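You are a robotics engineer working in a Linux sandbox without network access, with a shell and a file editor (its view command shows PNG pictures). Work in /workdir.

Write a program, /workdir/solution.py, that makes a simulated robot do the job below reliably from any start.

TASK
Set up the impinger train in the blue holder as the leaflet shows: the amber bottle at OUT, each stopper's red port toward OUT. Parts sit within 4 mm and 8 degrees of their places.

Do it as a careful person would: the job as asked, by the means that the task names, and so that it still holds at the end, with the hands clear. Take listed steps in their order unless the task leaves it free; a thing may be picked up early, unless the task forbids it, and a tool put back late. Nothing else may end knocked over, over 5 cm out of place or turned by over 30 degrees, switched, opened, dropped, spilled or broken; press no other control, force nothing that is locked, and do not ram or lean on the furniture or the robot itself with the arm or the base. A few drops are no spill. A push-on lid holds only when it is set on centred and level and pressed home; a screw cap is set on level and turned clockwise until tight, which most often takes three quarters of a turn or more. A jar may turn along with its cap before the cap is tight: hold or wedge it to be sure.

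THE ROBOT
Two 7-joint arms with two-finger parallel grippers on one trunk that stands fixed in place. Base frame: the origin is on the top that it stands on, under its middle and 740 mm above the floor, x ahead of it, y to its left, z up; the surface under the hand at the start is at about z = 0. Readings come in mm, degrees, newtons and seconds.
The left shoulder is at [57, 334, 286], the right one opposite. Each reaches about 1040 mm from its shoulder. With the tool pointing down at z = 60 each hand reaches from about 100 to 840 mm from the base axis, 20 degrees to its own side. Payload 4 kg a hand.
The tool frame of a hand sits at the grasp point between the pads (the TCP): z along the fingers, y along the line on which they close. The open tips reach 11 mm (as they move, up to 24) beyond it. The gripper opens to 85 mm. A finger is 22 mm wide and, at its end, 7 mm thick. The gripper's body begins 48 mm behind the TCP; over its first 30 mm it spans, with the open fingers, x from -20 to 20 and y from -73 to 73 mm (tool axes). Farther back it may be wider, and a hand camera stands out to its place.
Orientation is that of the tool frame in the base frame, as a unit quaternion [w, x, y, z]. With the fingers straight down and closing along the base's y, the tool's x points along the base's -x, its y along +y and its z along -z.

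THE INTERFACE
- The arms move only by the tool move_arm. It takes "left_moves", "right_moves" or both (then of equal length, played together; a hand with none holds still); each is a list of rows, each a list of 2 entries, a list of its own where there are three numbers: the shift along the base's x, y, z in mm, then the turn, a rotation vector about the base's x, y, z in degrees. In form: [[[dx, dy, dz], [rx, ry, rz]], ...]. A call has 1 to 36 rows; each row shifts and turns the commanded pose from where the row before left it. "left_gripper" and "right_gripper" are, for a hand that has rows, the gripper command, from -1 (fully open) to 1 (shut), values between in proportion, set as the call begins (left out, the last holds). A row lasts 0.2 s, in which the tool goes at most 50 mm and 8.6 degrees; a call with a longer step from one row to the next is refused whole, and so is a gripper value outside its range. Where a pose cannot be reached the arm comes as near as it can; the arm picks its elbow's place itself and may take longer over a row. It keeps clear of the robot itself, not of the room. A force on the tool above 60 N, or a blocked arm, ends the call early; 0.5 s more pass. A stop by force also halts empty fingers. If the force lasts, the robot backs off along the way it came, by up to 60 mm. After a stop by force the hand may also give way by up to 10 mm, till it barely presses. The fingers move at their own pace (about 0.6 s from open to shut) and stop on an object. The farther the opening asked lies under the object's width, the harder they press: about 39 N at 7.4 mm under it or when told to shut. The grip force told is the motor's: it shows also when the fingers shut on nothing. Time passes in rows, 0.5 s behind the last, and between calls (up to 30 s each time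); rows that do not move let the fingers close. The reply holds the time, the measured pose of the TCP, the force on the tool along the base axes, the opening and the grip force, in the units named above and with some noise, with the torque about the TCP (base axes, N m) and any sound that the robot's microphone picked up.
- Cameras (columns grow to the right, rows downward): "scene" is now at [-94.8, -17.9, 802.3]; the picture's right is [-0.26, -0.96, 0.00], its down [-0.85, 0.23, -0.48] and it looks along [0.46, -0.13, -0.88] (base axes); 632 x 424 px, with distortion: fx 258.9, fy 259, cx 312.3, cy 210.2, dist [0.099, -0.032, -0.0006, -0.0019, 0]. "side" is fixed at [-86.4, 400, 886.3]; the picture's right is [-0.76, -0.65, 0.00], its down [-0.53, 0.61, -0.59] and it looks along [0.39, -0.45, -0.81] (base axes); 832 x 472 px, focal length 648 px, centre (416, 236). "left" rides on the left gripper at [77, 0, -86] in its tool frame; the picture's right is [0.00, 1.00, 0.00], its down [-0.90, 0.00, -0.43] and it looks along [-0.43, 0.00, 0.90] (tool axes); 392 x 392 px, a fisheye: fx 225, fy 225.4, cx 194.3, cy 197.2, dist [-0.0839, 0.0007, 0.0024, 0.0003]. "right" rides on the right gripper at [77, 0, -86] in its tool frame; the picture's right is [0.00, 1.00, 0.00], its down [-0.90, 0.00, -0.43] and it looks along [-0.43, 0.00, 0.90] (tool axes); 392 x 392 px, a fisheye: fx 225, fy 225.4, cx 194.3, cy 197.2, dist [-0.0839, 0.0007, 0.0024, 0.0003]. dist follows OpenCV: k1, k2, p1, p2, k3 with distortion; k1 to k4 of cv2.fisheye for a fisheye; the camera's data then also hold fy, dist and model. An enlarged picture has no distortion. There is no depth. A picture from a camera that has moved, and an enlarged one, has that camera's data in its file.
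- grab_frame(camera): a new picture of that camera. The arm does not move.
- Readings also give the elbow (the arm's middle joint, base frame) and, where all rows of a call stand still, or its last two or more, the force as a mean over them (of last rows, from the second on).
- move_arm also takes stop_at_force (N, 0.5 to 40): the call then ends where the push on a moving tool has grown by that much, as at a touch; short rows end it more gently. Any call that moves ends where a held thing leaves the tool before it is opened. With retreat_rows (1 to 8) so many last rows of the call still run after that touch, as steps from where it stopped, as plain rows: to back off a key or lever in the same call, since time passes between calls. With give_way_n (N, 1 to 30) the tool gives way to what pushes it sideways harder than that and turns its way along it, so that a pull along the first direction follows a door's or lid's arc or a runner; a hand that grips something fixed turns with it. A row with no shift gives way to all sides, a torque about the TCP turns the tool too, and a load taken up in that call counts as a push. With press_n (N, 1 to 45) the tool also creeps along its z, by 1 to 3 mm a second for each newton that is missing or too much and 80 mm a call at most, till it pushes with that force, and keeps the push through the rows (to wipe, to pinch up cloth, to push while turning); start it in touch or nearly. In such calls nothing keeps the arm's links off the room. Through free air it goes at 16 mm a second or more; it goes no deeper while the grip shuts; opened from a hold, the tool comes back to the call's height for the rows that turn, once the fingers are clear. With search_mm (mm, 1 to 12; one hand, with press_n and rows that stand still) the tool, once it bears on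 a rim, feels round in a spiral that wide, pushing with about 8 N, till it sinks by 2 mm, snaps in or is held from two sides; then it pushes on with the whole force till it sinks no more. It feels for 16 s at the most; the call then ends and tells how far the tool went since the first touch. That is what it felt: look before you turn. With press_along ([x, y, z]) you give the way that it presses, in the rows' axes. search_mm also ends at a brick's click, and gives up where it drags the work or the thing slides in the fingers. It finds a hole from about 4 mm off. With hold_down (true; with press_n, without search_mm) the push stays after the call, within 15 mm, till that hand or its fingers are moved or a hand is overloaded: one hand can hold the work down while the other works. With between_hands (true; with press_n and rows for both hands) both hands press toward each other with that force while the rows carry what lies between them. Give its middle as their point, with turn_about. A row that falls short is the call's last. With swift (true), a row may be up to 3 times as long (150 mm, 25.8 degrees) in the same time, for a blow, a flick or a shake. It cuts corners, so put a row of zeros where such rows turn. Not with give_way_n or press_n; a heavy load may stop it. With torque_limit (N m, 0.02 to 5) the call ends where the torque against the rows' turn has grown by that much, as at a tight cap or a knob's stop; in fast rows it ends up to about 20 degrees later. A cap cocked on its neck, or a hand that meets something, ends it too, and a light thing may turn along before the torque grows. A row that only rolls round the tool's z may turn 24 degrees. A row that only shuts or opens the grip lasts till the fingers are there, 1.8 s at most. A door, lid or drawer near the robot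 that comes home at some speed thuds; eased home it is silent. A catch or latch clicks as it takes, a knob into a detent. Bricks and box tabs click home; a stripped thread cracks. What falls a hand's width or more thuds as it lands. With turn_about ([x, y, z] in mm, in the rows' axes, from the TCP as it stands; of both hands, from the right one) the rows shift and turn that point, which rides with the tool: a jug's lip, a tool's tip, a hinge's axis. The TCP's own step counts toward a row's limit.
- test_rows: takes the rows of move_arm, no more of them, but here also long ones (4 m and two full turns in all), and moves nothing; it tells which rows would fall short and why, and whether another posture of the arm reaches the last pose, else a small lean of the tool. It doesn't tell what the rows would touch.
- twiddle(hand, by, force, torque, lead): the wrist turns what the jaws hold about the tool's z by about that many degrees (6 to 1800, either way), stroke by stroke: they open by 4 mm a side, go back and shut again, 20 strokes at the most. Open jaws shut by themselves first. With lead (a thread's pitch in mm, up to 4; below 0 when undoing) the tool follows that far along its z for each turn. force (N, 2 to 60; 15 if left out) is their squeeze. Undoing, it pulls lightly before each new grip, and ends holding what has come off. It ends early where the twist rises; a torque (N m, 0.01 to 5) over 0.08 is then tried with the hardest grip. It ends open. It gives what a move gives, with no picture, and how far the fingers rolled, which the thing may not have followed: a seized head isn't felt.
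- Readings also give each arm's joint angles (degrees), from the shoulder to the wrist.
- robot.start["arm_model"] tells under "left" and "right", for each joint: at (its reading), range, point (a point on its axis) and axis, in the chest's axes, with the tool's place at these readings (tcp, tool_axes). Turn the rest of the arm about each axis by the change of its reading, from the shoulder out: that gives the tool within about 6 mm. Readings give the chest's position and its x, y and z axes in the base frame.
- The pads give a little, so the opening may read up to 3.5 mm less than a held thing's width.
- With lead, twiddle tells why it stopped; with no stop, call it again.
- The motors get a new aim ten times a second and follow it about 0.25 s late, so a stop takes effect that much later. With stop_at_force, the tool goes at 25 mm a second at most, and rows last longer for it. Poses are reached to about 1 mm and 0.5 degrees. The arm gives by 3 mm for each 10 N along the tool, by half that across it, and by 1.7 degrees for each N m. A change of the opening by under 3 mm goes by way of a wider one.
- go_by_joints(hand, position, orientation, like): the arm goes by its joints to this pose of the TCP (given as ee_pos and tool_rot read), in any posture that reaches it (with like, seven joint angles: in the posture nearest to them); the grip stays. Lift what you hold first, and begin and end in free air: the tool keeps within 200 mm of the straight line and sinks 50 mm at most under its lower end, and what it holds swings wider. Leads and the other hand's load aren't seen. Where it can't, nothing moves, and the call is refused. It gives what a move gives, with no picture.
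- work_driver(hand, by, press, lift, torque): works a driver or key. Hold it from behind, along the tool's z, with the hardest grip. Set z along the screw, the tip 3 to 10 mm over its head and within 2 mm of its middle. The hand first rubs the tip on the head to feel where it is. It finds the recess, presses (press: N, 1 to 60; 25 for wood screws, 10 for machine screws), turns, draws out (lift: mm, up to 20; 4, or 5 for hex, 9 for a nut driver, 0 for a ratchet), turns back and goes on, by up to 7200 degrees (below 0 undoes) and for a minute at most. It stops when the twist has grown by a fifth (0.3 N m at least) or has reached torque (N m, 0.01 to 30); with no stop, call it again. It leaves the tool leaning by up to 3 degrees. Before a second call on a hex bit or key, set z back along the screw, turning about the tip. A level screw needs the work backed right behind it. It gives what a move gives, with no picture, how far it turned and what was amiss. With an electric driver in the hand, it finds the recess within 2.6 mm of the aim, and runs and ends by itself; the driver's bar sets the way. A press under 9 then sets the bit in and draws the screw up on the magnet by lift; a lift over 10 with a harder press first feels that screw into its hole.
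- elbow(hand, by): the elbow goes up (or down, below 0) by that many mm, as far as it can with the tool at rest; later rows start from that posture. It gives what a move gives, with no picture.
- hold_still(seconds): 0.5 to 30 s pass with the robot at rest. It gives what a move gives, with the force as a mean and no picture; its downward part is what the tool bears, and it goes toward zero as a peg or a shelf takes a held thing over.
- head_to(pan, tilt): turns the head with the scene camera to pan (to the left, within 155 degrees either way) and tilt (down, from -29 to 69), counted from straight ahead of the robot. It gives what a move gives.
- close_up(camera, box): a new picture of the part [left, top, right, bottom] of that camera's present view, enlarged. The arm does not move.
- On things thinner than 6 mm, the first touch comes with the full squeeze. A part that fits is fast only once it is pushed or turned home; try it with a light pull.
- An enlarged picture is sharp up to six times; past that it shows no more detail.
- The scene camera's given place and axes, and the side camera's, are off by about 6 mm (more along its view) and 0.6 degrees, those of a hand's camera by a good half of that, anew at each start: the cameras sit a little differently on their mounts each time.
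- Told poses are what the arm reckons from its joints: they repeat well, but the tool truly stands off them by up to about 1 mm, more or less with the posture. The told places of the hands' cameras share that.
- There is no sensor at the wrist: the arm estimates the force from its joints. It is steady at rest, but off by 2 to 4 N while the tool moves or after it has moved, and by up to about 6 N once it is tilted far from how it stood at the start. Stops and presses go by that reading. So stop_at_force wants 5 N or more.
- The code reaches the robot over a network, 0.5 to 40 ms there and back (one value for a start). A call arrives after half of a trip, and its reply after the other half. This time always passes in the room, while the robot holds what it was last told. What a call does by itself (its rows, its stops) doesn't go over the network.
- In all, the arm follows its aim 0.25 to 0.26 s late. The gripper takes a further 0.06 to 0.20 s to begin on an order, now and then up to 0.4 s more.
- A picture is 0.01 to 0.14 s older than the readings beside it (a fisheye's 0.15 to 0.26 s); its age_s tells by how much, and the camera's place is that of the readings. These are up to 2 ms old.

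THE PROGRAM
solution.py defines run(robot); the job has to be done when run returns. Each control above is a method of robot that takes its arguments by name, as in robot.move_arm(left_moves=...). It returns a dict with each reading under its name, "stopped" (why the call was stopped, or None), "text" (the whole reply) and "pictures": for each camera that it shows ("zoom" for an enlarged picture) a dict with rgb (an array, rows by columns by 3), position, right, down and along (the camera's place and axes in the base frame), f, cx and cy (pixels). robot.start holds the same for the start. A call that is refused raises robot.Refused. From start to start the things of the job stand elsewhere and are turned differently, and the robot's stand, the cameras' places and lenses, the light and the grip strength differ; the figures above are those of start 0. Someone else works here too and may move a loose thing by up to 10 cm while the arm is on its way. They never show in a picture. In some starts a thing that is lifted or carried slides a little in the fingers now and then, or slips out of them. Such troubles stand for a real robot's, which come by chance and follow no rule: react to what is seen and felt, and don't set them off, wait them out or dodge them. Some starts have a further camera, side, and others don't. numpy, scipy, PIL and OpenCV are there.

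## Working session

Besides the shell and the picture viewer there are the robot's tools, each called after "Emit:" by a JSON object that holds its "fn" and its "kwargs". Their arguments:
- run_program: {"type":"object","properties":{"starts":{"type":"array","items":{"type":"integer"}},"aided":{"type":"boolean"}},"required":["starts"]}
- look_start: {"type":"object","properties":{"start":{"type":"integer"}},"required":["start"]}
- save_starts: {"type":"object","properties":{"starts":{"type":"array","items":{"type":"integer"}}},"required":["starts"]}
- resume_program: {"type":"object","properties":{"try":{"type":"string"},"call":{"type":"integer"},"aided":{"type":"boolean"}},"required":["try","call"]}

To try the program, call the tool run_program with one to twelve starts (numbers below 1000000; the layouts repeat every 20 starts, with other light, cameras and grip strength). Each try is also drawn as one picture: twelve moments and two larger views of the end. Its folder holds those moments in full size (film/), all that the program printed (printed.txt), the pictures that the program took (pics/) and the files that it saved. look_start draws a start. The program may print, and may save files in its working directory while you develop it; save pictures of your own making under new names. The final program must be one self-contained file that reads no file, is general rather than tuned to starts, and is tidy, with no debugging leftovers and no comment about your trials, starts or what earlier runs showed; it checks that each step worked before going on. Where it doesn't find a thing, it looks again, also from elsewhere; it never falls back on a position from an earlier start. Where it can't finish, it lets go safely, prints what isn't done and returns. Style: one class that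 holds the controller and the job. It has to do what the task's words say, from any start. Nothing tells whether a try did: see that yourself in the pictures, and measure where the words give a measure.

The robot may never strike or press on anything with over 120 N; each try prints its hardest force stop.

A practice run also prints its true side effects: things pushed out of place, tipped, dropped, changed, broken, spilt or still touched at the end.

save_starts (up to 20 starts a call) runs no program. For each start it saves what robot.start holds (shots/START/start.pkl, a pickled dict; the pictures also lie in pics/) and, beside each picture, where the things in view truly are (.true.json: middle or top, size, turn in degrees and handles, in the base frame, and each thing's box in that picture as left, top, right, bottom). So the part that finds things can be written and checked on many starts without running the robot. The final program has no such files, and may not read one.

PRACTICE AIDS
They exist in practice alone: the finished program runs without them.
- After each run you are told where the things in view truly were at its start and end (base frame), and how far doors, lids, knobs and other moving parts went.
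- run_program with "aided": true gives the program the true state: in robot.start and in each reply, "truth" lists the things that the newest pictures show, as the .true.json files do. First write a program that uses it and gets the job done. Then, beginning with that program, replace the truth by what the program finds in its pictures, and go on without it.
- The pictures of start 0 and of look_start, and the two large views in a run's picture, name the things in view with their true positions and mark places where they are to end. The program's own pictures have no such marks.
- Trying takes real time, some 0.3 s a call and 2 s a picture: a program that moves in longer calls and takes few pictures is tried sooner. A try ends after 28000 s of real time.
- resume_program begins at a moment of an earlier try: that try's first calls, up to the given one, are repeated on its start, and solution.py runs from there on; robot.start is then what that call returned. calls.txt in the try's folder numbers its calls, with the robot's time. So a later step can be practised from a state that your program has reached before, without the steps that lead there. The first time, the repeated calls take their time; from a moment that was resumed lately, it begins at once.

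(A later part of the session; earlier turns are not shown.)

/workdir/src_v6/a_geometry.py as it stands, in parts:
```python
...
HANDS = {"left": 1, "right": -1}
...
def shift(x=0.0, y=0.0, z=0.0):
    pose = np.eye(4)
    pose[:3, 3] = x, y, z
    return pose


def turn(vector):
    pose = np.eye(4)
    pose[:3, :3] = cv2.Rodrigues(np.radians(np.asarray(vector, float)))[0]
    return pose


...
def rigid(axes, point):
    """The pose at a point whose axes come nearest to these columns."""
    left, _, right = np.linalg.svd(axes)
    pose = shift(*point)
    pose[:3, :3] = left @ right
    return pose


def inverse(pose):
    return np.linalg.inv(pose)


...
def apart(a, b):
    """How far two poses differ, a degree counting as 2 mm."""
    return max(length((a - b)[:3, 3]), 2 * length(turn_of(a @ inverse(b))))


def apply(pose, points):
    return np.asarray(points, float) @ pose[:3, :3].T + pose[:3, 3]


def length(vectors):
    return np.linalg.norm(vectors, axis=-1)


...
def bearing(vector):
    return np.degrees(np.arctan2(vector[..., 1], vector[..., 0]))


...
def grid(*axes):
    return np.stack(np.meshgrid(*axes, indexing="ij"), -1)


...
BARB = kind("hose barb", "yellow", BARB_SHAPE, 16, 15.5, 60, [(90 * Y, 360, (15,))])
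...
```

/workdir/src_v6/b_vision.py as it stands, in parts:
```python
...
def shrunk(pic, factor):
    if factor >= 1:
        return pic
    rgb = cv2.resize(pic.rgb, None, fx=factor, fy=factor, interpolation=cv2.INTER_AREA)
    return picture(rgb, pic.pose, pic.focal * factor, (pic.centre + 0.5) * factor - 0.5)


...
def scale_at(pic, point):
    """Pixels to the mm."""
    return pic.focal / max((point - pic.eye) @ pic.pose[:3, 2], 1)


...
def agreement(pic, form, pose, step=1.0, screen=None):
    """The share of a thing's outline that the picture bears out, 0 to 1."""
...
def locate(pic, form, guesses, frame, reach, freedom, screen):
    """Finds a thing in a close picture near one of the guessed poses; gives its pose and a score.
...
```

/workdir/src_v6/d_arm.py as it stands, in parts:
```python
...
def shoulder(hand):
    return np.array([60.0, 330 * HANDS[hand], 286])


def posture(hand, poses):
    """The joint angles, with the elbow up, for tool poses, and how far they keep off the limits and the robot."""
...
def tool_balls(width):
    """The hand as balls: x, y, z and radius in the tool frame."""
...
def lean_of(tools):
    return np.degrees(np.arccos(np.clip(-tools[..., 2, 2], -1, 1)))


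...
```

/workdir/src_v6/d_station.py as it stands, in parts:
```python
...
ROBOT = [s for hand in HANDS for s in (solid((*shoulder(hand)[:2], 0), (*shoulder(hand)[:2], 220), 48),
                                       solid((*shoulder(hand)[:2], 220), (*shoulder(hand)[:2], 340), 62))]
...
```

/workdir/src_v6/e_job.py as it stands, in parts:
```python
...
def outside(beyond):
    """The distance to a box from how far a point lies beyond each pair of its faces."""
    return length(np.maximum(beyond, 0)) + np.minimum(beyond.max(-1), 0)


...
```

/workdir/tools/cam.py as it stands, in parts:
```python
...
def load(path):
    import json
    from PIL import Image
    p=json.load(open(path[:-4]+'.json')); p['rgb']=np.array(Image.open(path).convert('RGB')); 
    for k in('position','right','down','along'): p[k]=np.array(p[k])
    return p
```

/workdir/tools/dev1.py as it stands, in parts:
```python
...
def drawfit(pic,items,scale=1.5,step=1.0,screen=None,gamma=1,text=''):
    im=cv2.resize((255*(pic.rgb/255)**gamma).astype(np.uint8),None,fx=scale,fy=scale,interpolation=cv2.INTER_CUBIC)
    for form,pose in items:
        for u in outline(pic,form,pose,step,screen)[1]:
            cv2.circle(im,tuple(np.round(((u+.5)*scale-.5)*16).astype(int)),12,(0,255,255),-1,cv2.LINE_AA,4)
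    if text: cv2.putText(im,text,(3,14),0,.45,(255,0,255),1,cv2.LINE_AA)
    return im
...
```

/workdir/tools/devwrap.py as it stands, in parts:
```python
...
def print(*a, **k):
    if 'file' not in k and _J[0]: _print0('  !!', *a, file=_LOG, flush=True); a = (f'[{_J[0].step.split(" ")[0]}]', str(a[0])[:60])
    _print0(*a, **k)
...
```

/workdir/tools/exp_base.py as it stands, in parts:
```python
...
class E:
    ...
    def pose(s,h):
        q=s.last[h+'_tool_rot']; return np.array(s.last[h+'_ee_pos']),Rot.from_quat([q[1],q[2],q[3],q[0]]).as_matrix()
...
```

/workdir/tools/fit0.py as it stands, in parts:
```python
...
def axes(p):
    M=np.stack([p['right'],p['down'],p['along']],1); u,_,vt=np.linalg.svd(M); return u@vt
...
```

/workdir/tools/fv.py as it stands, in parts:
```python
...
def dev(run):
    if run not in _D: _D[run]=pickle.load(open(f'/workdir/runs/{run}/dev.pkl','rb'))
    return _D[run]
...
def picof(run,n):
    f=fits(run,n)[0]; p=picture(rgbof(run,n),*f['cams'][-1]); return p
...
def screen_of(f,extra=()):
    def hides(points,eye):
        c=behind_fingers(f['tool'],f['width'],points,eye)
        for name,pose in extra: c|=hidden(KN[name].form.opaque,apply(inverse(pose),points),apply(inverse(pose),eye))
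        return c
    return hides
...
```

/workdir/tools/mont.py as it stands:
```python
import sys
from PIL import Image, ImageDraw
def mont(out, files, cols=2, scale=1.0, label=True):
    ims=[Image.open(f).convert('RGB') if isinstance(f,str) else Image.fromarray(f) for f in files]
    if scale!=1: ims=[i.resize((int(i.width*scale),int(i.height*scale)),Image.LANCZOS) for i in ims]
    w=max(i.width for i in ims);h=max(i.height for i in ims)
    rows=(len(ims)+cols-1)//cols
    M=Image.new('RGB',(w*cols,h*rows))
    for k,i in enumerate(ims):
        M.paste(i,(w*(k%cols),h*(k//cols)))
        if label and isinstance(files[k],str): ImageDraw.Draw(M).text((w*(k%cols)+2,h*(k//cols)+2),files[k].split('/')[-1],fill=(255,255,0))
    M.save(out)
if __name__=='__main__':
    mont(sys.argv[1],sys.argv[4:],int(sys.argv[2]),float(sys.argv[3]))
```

View /workdir/tmp/a.png

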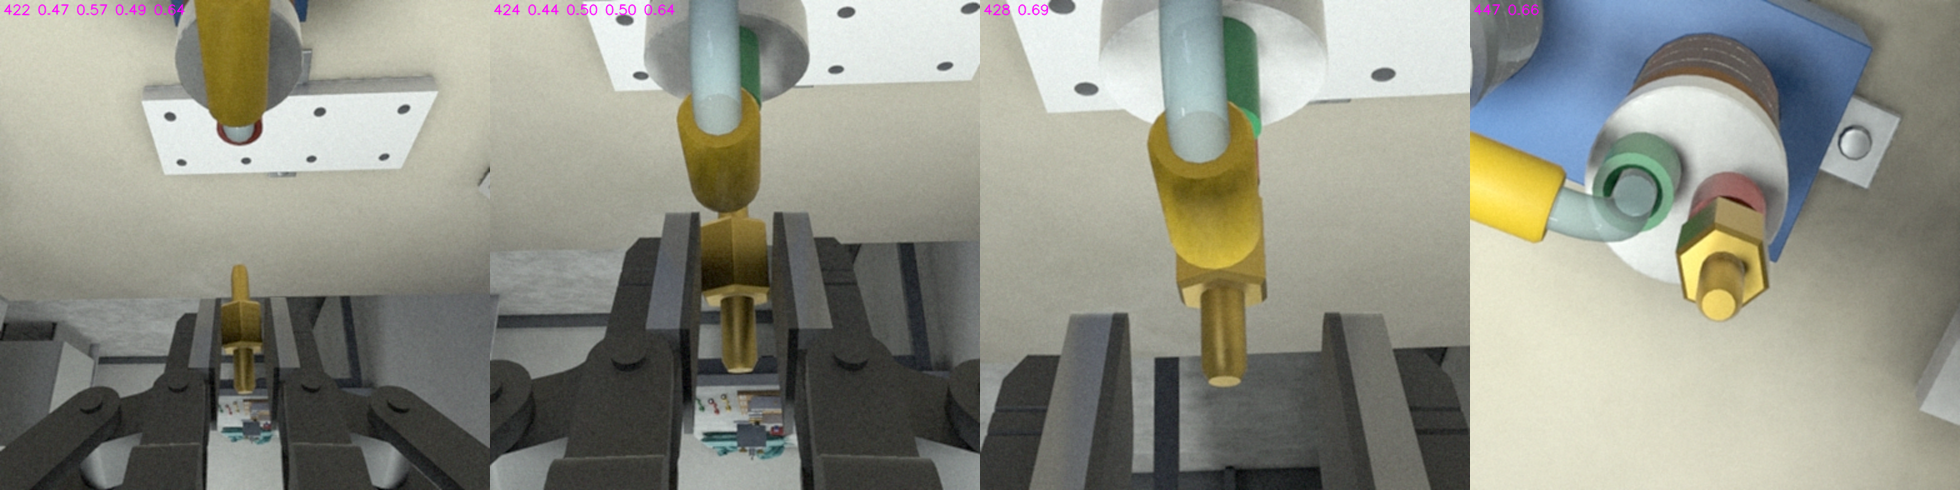

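View /workdir/runs/013_start74/film.png

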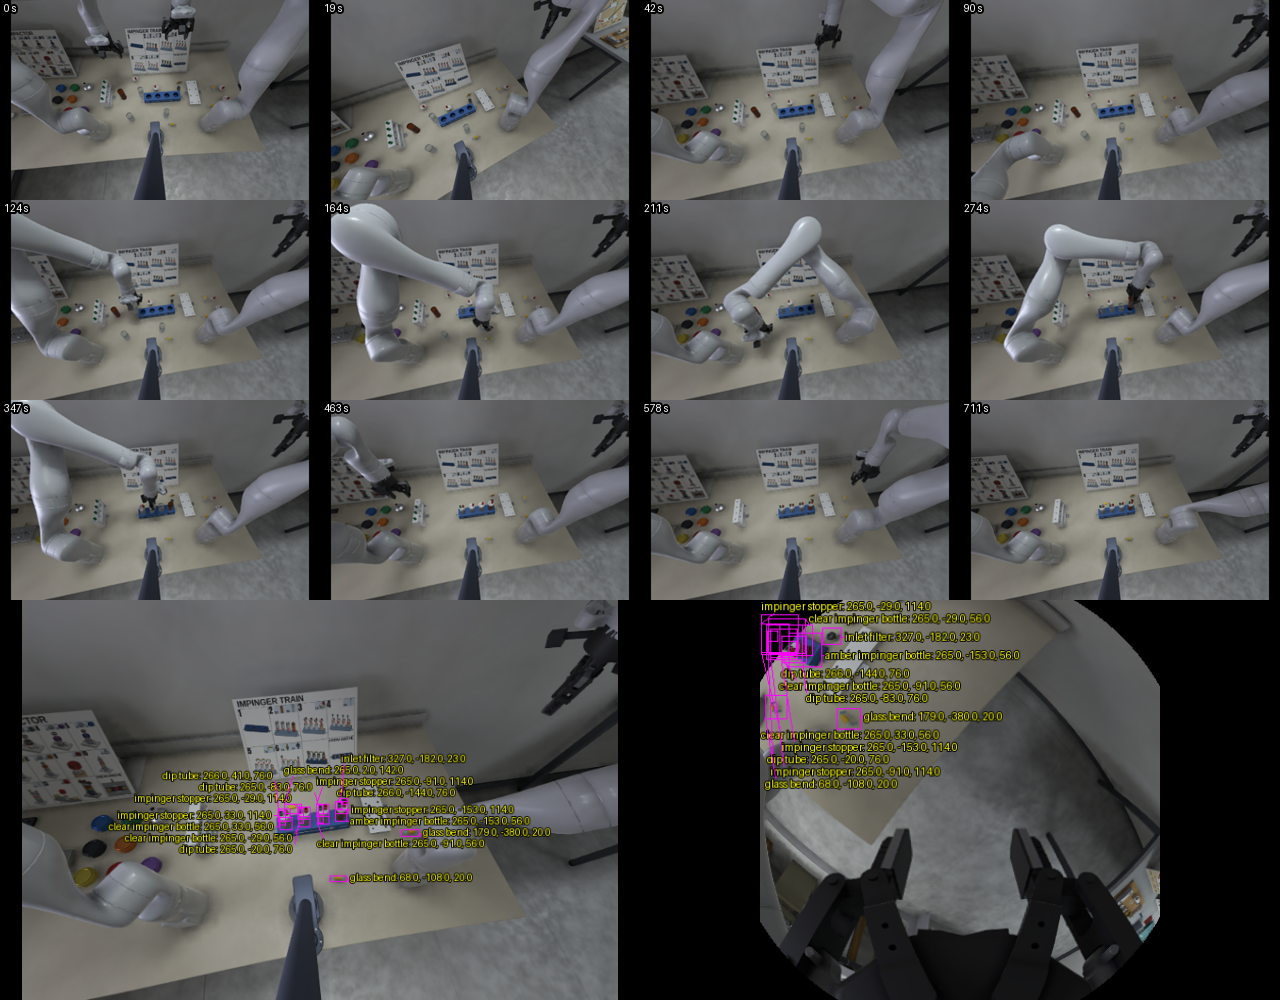

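```bash
cd /workdir && cat > tmp/q.py <<'EOF'
exec(open('tools/dev.py').read())
import re,collections
rob=ROBOT
def gapsrob(T,w):
    b=tool_balls(round(w)); P=apply(T,b[:,:3]); out=[]
    for s in rob:
        loc=(P-s.start)@s.axes.T
        side=length(loc[:,:2])-max(s.radii); al=abs(loc[:,2]-s.long/2)-s.long/2
        out.append((outside(np.stack([side,al],-1))-b[:,3]).min())
    return np.array(out)
okmin=[]
for f in sorted(glob.glob('runs/0*/dev.pkl')):
    run=f.split('/')[1]
    if int(run[:3])<5: continue
    try: D=pickle.load(open(f,'rb'))
    except Exception as e: print(run,e); continue
    last=None
    for n,c,k,r in D['calls']:
        if c!='move_arm': continue
        h='left' if 'left_moves' in k else 'right'
        T=rigid(Rotation.from_quat(np.roll(r[h+'_tool_rot'],-1)).as_matrix(),r[h+'_ee_pos'])
        m=re.search(r'\(row \d+: ([^;]*);',r['text'])
        g=gapsrob(T,r[h+'_width'])
        if m:
            if last is None or apart(last,T)>5:
                print(run,n,h,T[:3,3].round(),'lean',round(lean_of(T)),m.group(1)[:60],'| gaps',g.round(),'slack',posture(h,T)[1].round(1))
            last=T
        elif g.min()<22: okmin.append((round(g.min()),g.argmin(),run,n,h,T[:3,3].round().tolist()))
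for o in sorted(okmin)[:25]: print(o)
EOF
python3 tmp/q.py
```

```text
008_start19 154 left [ 198. -254.  161.] lean 0 the arm would meet the other arm | gaps [497. 482.  26.  -5. 220. 235.] slack 13.7
008_start19 177 left [ 160. -317.  174.] lean 10 the arm would meet the other arm | gaps [505. 485.  16.  -2. 257. 248.] slack -10.3
008_start19 442 left [-10. 401. 312.] lean 17 the arm would meet the robot's body | gaps [ 97.   6. 641. 612. 352. 296.] slack -5.7
008_start5 340 left [ 177. -298.  245.] lean 1 the arm would meet the other arm | gaps [561. 531.  51.   6. 285. 273.] slack -3.8
008_start5 341 left [ 177. -298.  338.] lean 1 joint 4, 6 at its end (1 is at the shoulder) | gaps [580. 543. 109.  26. 332. 279.] slack -11.2
008_start5 343 left [ 152. -286.  220.] lean 8 the arm would meet the other arm | gaps [522. 504.  33.   9. 254. 257.] slack -9.9
008_start5 346 left [ 156. -285.  268.] lean 7 the arm would meet the other arm | gaps [527. 507.  41.   4. 269. 266.] slack -8.6
008_start5 351 left [ 178. -298.  243.] lean 1 the arm would meet the other arm | gaps [562. 532.  51.   6. 285. 274.] slack -3.2
008_start5 352 left [ 178. -298.  335.] lean 1 joint 4, 6 at its end (1 is at the shoulder) | gaps [580. 544. 106.  26. 331. 280.] slack -7.7
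008_start5 354 left [ 153. -286.  220.] lean 7 the arm would meet the other arm | gaps [522. 504.  34.  10. 254. 258.] slack -9.5
008_start5 368 left [ 160. -335.   65.] lean 24 the arm would meet the robot's body | gaps [479. 451.  26.  18. 230. 222.] slack -4.0
008_start5 373 left [ 161. -335.  130.] lean 24 the arm would meet the other arm | gaps [498. 455.  27.  12. 246. 228.] slack -10.4
008_start5 392 left [ 160. -350.  167.] lean 10 the arm would meet the other arm | gaps [583. 569.  38.  15. 299. 310.] slack -7.8
008_start5 404 left [ 190. -323.  201.] lean 8 joint 4 at its end (1 is at the shoulder) | gaps [574. 558.  60.  35. 303. 319.] slack -11.8
008_start5 405 left [ 190. -321.  212.] lean 8 joint 4 at its end (1 is at the shoulder) | gaps [572. 555.  61.  36. 304. 318.] slack -10.6
008_start5 407 left [ 144. -259.  263.] lean 6 the arm would meet the other arm | gaps [505. 479.  50.   0. 251. 236.] slack -9.3
008_start6 304 left [ 161. -336.  160.] lean 16 the arm would meet the other arm | gaps [533. 519.  18.   1. 276. 288.] slack -4.6
008_start6 355 left [ 170. -326.  193.] lean 15 the arm would meet the other arm | gaps [542. 525.  37.  16. 292. 289.] slack -0.5
008_start6 358 left [ 150. -290.  227.] lean 14 the arm would meet the other arm | gaps [500. 478.  31.  11. 264. 252.] slack -7.3
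008_start6 360 left [ 150. -294.  251.] lean 14 the arm would meet the other arm | gaps [508. 482.  32.   8. 276. 256.] slack -7.9
008_start6 361 left [ 150. -294.  286.] lean 14 the arm would meet the other arm | gaps [517. 482.  55.  14. 292. 258.] slack -8.0
008_start6 363 left [ 150. -290.  227.] lean 14 the arm would meet the other arm | gaps [499. 477.  31.  11. 264. 251.] slack -7.2
008_start6 365 left [ 151. -294.  250.] lean 13 the arm would meet the other arm | gaps [507. 481.  32.   8. 276. 257.] slack -7.7
008_start6 366 left [ 150. -294.  286.] lean 13 the arm would meet the other arm | gaps [516. 482.  55.  13. 293. 259.] slack -8.0
008_start6 368 left [ 149. -291.  226.] lean 14 the arm would meet the other arm | gaps [499. 477.  30.  10. 264. 251.] slack -7.7
009_start19 185 left [ 155. -245.  218.] lean 7 the arm would meet the other arm | gaps [496. 473.  34.  10. 228. 233.] slack 2.6
009_start4 265 left [ 118. -189.  211.] lean 0 the arm would meet the other arm | gaps [445. 413.  68.  -5. 161. 156.] slack 10.0
012_start32 96 right [159. 220. 226.] lean 3 the arm would meet the other arm | gaps [ 84. -16. 464. 444. 199. 190.] slack 11.3
012_start42 87 right [239. 299. 233.] lean 25 joint 4, 6 at its end (1 is at the shoulder) | gaps [114.  61. 551. 536. 302. 318.] slack -11.3
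012_start42 88 right [238. 297. 251.] lean 25 joint 4, 6 at its end (1 is at the shoulder) | gaps [115.  67. 550. 534. 307. 317.] slack -14.0
012_start42 89 right [237. 293. 272.] lean 25 joint 4, 6 at its end (1 is at the shoulder) | gaps [120.  75. 548. 529. 312. 313.] slack -9.8
012_start44 99 left [160. 351. 134.] lean 17 joint 4 at its end (1 is at the shoulder) | gaps [ 39.  30. 589. 576. 291. 317.] slack -2.9
012_start46 415 left [ 144. -205.  218.] lean 0 the arm would meet the other arm | gaps [465. 433.  75.  -6. 186. 178.] slack 9.8
013_start68 309 left [ 199. -278.  231.] lean 2 the arm would meet the other arm | gaps [519. 499.  86. -19. 270. 258.] slack 10.2
013_start69 180 left [ 156. -215.  228.] lean 2 the arm would meet the other arm | gaps [453. 433.  85. -15. 193. 182.] slack 11.5
013_start74 284 left [ 178. -376.  190.] lean 15 the arm would meet the other arm | gaps [558. 541.  46.  15. 302. 303.] slack 3.6
(-1, np.int64(4), '012_start40', 198, 'left', [128.0, -23.0, 33.0])
(-1, np.int64(4), '012_start40', 199, 'left', [128.0, -23.0, 29.0])
(-1, np.int64(4), '012_start40', 200, 'left', [128.0, -23.0, 29.0])
(1, np.int64(3), '008_start5', 408, 'left', [144.0, -259.0, 270.0])
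(1, np.int64(3), '008_start5', 413, 'left', [144.0, -259.0, 270.0])
(1, np.int64(3), '008_start5', 418, 'left', [143.0, -258.0, 270.0])
(1, np.int64(4), '012_start40', 196, 'left', [129.0, -24.0, 58.0])
(2, np.int64(4), '012_start40', 201, 'left', [112.0, -48.0, 56.0])
(6, np.int64(3), '008_start5', 232, 'right', [135.0, -418.0, 250.0])
(7, np.int64(2), '013_start79', 167, 'left', [197.0, -255.0, 34.0])
(7, np.int64(2), '013_start79', 169, 'left', [197.0, -255.0, 36.0])
(7, np.int64(2), '013_start79', 170, 'left', [197.0, -256.0, 75.0])
(7, np.int64(3), '009_start13', 174, 'left', [170.0, -218.0, 76.0])
(7, np.int64(5), '011_start1', 96, 'left', [70.0, -103.0, 87.0])
(7, np.int64(5), '011_start1', 98, 'left', [70.0, -103.0, 87.0])
(8, np.int64(1), '008_start19', 373, 'left', [87.0, 284.0, 356.0])
(8, np.int64(1), '008_start19', 443, 'left', [-10.0, 401.0, 340.0])
(8, np.int64(2), '008_start19', 149, 'left', [198.0, -254.0, 35.0])
(8, np.int64(2), '012_start59', 226, 'left', [199.0, -255.0, 35.0])
(8, np.int64(2), '012_start59', 228, 'left', [199.0, -255.0, 35.0])
(8, np.int64(3), '008_start19', 176, 'left', [161.0, -317.0, 76.0])
(8, np.int64(3), '009_start13', 168, 'left', [170.0, -217.0, 75.0])
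(8, np.int64(3), '012_start59', 224, 'left', [199.0, -255.0, 75.0])
(8, np.int64(3), '012_start59', 229, 'left', [199.0, -255.0, 75.0])
(8, np.int64(3), '013_start78', 186, 'right', [20.0, -243.0, 340.0])
```

```bash
cd /workdir && cat > tmp/q.py <<'EOF'
exec(open('tools/dev.py').read())
import re,collections
def need(T,w):
    b=tool_balls(round(w)); P=apply(T,b[:,:3]); best=None
    for h in HANDS:
        d=length(P-shoulder(h))-b[:,3]
        i=d.argmin()
        if best is None or d[i]<best[0]: best=(d[i].round(),h,b[i].round().tolist(),(P[i]-shoulder(h)).round().tolist())
    return best
okmin=[]
for f in sorted(glob.glob('runs/0*/dev.pkl')):
    run=f.split('/')[1]
    if int(run[:3])<5: continue
    D=pickle.load(open(f,'rb'))
    last=None
    for n,c,k,r in D['calls']:
        if c!='move_arm': continue
        h='left' if 'left_moves' in k else 'right'; o='right' if h=='left' else 'left'
        T=rigid(Rotation.from_quat(np.roll(r[h+'_tool_rot'],-1)).as_matrix(),r[h+'_ee_pos'])
        m=re.search(r'\(row \d+: ([^;]*);',r['text'])
        g=need(T,r[h+'_width'])
        if m and 'meet' in m.group(1):
            if last is None or apart(last,T)>25:
                print(run,n,h,T[:3,3].round(),m.group(1)[18:30],g,np.round(r[o+'_joint angles'][:3]))
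            last=T
        elif g[0]<90: okmin.append((g,run,n,h,T[:3,3].round().tolist()))
print(len(okmin))
for o in sorted(okmin)[:60:3]: print(o)
EOF
python3 tmp/q.py | sed 's/np.float64//'
```

```text
008_start19 154 left [ 198. -254.  161.]  the other a ((61.0), 'right', [82.0, 0.0, -98.0, 27.0], [82.0, 16.0, -27.0]) [-76.  11. -33.]
008_start19 177 left [ 160. -317.  174.]  the other a ((72.0), 'right', [0.0, 0.0, -140.0, 48.0], [112.0, 35.0, 25.0]) [-75.  11. -32.]
008_start19 442 left [-10. 401. 312.]  the robot's ((75.0), 'left', [7.0, 46.0, 7.0, 4.0], [-67.0, 24.0, 32.0]) [-38.   8.  15.]
008_start5 340 left [ 177. -298.  245.]  the other a ((72.0), 'right', [0.0, 42.0, -68.0, 21.0], [77.0, 43.0, 27.0]) [-95.  17. -64.]
008_start5 343 left [ 152. -286.  220.]  the other a ((71.0), 'right', [0.0, 42.0, -68.0, 21.0], [92.0, 1.0, 2.0]) [-95.  17. -64.]
008_start5 346 left [ 156. -285.  268.]  the other a ((67.0), 'right', [-12.0, 38.0, -25.0, 8.0], [73.0, 14.0, 9.0]) [-95.  17. -64.]
008_start5 351 left [ 178. -298.  243.]  the other a ((72.0), 'right', [0.0, 42.0, -68.0, 21.0], [79.0, 42.0, 26.0]) [-95.  17. -64.]
008_start5 354 left [ 153. -286.  220.]  the other a ((72.0), 'right', [0.0, 42.0, -68.0, 21.0], [93.0, 1.0, 1.0]) [-95.  17. -64.]
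008_start5 368 left [ 160. -335.   65.]  the robot's ((94.0), 'right', [0.0, 0.0, -190.0, 48.0], [115.0, 69.0, -47.0]) [-89.  14. -51.]
008_start5 373 left [ 161. -335.  130.]  the other a ((77.0), 'right', [0.0, 0.0, -140.0, 48.0], [112.0, 50.0, -27.0]) [-89.  14. -51.]
008_start5 392 left [ 160. -350.  167.]  the other a ((79.0), 'right', [0.0, 0.0, -140.0, 48.0], [123.0, -25.0, 19.0]) [-83.  12. -42.]
008_start5 407 left [ 144. -259.  263.]  the other a ((73.0), 'right', [0.0, 42.0, -68.0, 21.0], [79.0, 25.0, 42.0]) [-83.  12. -42.]
008_start6 304 left [ 161. -336.  160.]  the other a ((78.0), 'right', [0.0, -42.0, -68.0, 21.0], [82.0, 17.0, -52.0]) [ 81. -46.  64.]
008_start6 355 left [ 170. -326.  193.]  the other a ((80.0), 'right', [0.0, -42.0, -68.0, 21.0], [94.0, 30.0, -19.0]) [ 81. -46.  64.]
008_start6 358 left [ 150. -290.  227.]  the other a ((74.0), 'right', [0.0, -42.0, -68.0, 21.0], [70.0, 62.0, 15.0]) [ 81. -46.  64.]
008_start6 361 left [ 150. -294.  286.]  the other a ((79.0), 'right', [-7.0, -10.0, 20.0, 4.0], [74.0, 34.0, -18.0]) [ 81. -46.  64.]
008_start6 363 left [ 150. -290.  227.]  the other a ((74.0), 'right', [0.0, -42.0, -68.0, 21.0], [70.0, 63.0, 15.0]) [ 81. -46.  64.]
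008_start6 366 left [ 150. -294.  286.]  the other a ((79.0), 'right', [-7.0, -10.0, 20.0, 4.0], [74.0, 34.0, -17.0]) [ 81. -46.  64.]
008_start6 368 left [ 149. -291.  226.]  the other a ((73.0), 'right', [0.0, -42.0, -68.0, 21.0], [69.0, 62.0, 13.0]) [ 81. -46.  64.]
009_start19 185 left [ 155. -245.  218.]  the other a ((72.0), 'right', [0.0, 42.0, -68.0, 21.0], [72.0, 59.0, 4.0]) [-30.   9.  26.]
009_start4 265 left [ 118. -189.  211.]  the other a ((60.0), 'right', [82.0, 0.0, -98.0, 27.0], [60.0, 58.0, 23.0]) [-45.   9.   7.]
012_start32 96 right [159. 220. 226.]  the other a ((57.0), 'left', [82.0, 0.0, -98.0, 27.0], [54.0, -48.0, 42.0]) [-36.   8.  18.]
012_start46 415 left [ 144. -205.  218.]  the other a ((61.0), 'right', [82.0, 0.0, -98.0, 27.0], [70.0, 44.0, 30.0]) [-42.   8.  10.]
013_start68 309 left [ 199. -278.  231.]  the other a ((57.0), 'right', [82.0, 0.0, -98.0, 27.0], [62.0, 34.0, 46.0]) [-92.  16. -58.]
013_start69 180 left [ 156. -215.  228.]  the other a ((59.0), 'right', [82.0, 0.0, -98.0, 27.0], [36.0, 65.0, 43.0]) [-37.   8.  16.]
013_start74 284 left [ 178. -376.  190.]  the other a ((79.0), 'right', [0.0, -42.0, -68.0, 21.0], [93.0, -31.0, -22.0]) [ 81. -47.  63.]
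121
(((67.0), 'right', [0.0, 0.0, -300.0, 48.0], [-63.0, 93.0, -27.0]), '012_start40', 201, 'left', [112.0, -48.0, 56.0])
(((72.0), 'right', [0.0, 42.0, -68.0, 21.0], [93.0, 2.0, 1.0]), '008_start5', 355, 'left', [153.0, -285.0, 220.0])
(((76.0), 'right', [0.0, 42.0, -68.0, 21.0], [79.0, 27.0, 50.0]), '008_start5', 418, 'left', [143.0, -258.0, 270.0])
(((77.0), 'right', [0.0, 42.0, -68.0, 21.0], [80.0, 26.0, 50.0]), '008_start5', 413, 'left', [144.0, -259.0, 270.0])
(((78.0), 'right', [-12.0, -37.0, -25.0, 8.0], [83.0, 21.0, -7.0]), '008_start5', 362, 'right', [139.0, -346.0, 251.0])
(((78.0), 'right', [-12.0, -13.0, -20.0, 8.0], [77.0, 37.0, 8.0]), '008_start6', 369, 'left', [150.0, -290.0, 271.0])
(((78.0), 'right', [0.0, 50.0, -28.0, 13.0], [73.0, 54.0, -7.0]), '008_start5', 349, 'left', [179.0, -293.0, 251.0])
(((79.0), 'left', [-7.0, 46.0, 7.0, 4.0], [-20.0, -40.0, 70.0]), '008_start19', 373, 'left', [87.0, 284.0, 356.0])
(((79.0), 'right', [52.0, 22.0, -168.0, 31.0], [72.0, 71.0, -43.0]), '009_start13', 168, 'left', [170.0, -217.0, 75.0])
(((79.0), 'right', [52.0, 22.0, -168.0, 31.0], [87.0, 52.0, -44.0]), '013_start79', 165, 'left', [198.0, -255.0, 74.0])
(((79.0), 'right', [52.0, 22.0, -168.0, 31.0], [87.0, 53.0, -43.0]), '008_start19', 147, 'left', [198.0, -253.0, 75.0])
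(((80.0), 'right', [0.0, 0.0, -190.0, 48.0], [120.0, 46.0, 0.0]), '008_start19', 169, 'left', [165.0, -312.0, 99.0])
(((80.0), 'right', [52.0, 22.0, -168.0, 31.0], [80.0, 71.0, -30.0]), '013_start71', 299, 'left', [149.0, -204.0, 88.0])
(((81.0), 'left', [7.0, 46.0, 7.0, 4.0], [-78.0, -4.0, 33.0]), '008_start19', 445, 'left', [-26.0, 372.0, 312.0])
(((81.0), 'right', [0.0, 0.0, -300.0, 48.0], [-48.0, 116.0, -28.0]), '012_start40', 196, 'left', [129.0, -24.0, 58.0])
(((82.0), 'left', [52.0, 22.0, -168.0, 31.0], [62.0, -89.0, -30.0]), '011_start12', 82, 'right', [174.0, 219.0, 88.0])
(((82.0), 'left', [52.0, 22.0, -168.0, 31.0], [112.0, -14.0, 10.0]), '011_start8', 115, 'right', [229.0, 322.0, 128.0])
(((82.0), 'right', [52.0, 22.0, -168.0, 31.0], [83.0, 62.0, -43.0]), '012_start53', 192, 'left', [170.0, -219.0, 75.0])
(((83.0), 'left', [52.0, 22.0, -168.0, 31.0], [112.0, -16.0, 9.0]), '009_start8', 111, 'right', [229.0, 321.0, 127.0])
(((83.0), 'right', [0.0, 0.0, -245.0, 48.0], [129.0, -18.0, 7.0]), '008_start2', 387, 'left', [193.0, -349.0, 48.0])
```

```bash
cd /workdir && cat > tmp/q.py <<'EOF'
import sys
sys.argv=['x']
src=open('tools/fv.py').read().split("if __name__")[0]; exec(src)
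ims=[]
for f in sorted(glob.glob('runs/0*/dev.pkl')):
    run=f.split('/')[1]
    if int(run[:3])<8: continue
    for F in dev(run)['fits']:
        if F['who']=='grip' and F['name']=='hose barb' and F['pose'][2,2]<.9:
            n=F['n'][0]; pic=picof(run,n); scr=screen_of(F); out=[]
            for flip in (0,180):
                m=shift(*apply(F['pose'],BARB.mark)); pose=m@turn(flip*Z)@inverse(m)@F['pose']
                level=m@turn(bearing(pose[:3,2])*Z)
                guesses=[level@turn(t)@inverse(level)@pose for t in grid([0,-15,15,30],[0],[0]).reshape(-1,3)]
                p,s=locate.__globals__.get('_locate0',locate)(pic,BARB.form,guesses,inverse(pose)@level,(3,3,0),[3,3,0,4,0,6],scr)
                small=shrunk(pic,4/scale_at(pic,m[:3,3]))
                out+=[round(s,2),round(agreement(small,BARB.form,p,.7,scr),2)]
            print(run,n,round(scale_at(pic,m[:3,3]),1),out)
            ims.append(drawfit(pic,[(BARB.form,F['pose'])],.8,1.5,scr,.8,f'{run[-7:]} {n} {out[0]} {out[2]}'))
mont('tmp/a.png',ims[:24],6)
EOF
python3 tmp/q.py
```

```text
009_start14 335 4.8 [0.66, 0.58, 0.59, 0.56]
009_start14 341 4.8 [0.66, 0.6, 0.59, 0.56]
009_start14 347 4.8 [0.66, 0.59, 0.59, 0.56]
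009_start14 353 4.8 [0.66, 0.59, 0.59, 0.54]
009_start14 359 4.8 [0.66, 0.58, 0.59, 0.55]
009_start14 365 4.9 [0.67, 0.59, 0.59, 0.56]
009_start14 371 4.8 [0.65, 0.59, 0.59, 0.55]
009_start14 373 4.6 [0.6, 0.58, 0.56, 0.56]
009_start16 415 4.8 [0.6, 0.61, 0.55, 0.58]
009_start16 417 4.6 [0.58, 0.6, 0.58, 0.59]
009_start3 338 4.8 [0.67, 0.64, 0.56, 0.54]
009_start3 340 4.5 [0.63, 0.59, 0.57, 0.54]
009_start3 358 4.8 [0.67, 0.64, 0.57, 0.56]
009_start3 360 4.5 [0.66, 0.65, 0.58, 0.59]
011_start14 329 4.8 [0.58, 0.57, 0.66, 0.64]
011_start14 331 4.6 [0.61, 0.56, 0.64, 0.6]
011_start3 361 4.8 [0.67, 0.58, 0.56, 0.49]
011_start3 363 4.5 [0.64, 0.6, 0.57, 0.54]
011_start3 376 4.8 [0.67, 0.68, 0.57, 0.57]
011_start3 378 4.6 [0.59, 0.63, 0.56, 0.64]
012_start44 396 4.8 [0.67, 0.68, 0.58, 0.57]
012_start44 403 4.8 [0.67, 0.67, 0.57, 0.56]
012_start44 410 4.8 [0.65, 0.61, 0.59, 0.6]
012_start44 459 4.8 [0.67, 0.67, 0.58, 0.57]
012_start44 466 4.8 [0.67, 0.67, 0.6, 0.59]
012_start44 475 4.8 [0.59, 0.6, 0.54, 0.57]
012_start44 520 4.8 [0.6, 0.61, 0.53, 0.54]
012_start44 522 4.5 [0.65, 0.65, 0.65, 0.65]
012_start53 480 4.9 [0.61, 0.65, 0.51, 0.55]
012_start53 482 4.7 [0.57, 0.59, 0.48, 0.52]
012_start53 495 4.8 [0.65, 0.66, 0.56, 0.58]
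012_start53 497 4.6 [0.67, 0.67, 0.55, 0.57]
012_start59 469 4.9 [0.61, 0.59, 0.54, 0.54]
012_start59 471 4.6 [0.62, 0.61, 0.52, 0.54]
013_start76 398 4.8 [0.63, 0.65, 0.56, 0.55]
013_start76 400 4.7 [0.59, 0.61, 0.51, 0.51]
013_start76 415 4.9 [0.56, 0.53, 0.65, 0.62]
013_start76 417 4.7 [0.57, 0.53, 0.61, 0.58]
```

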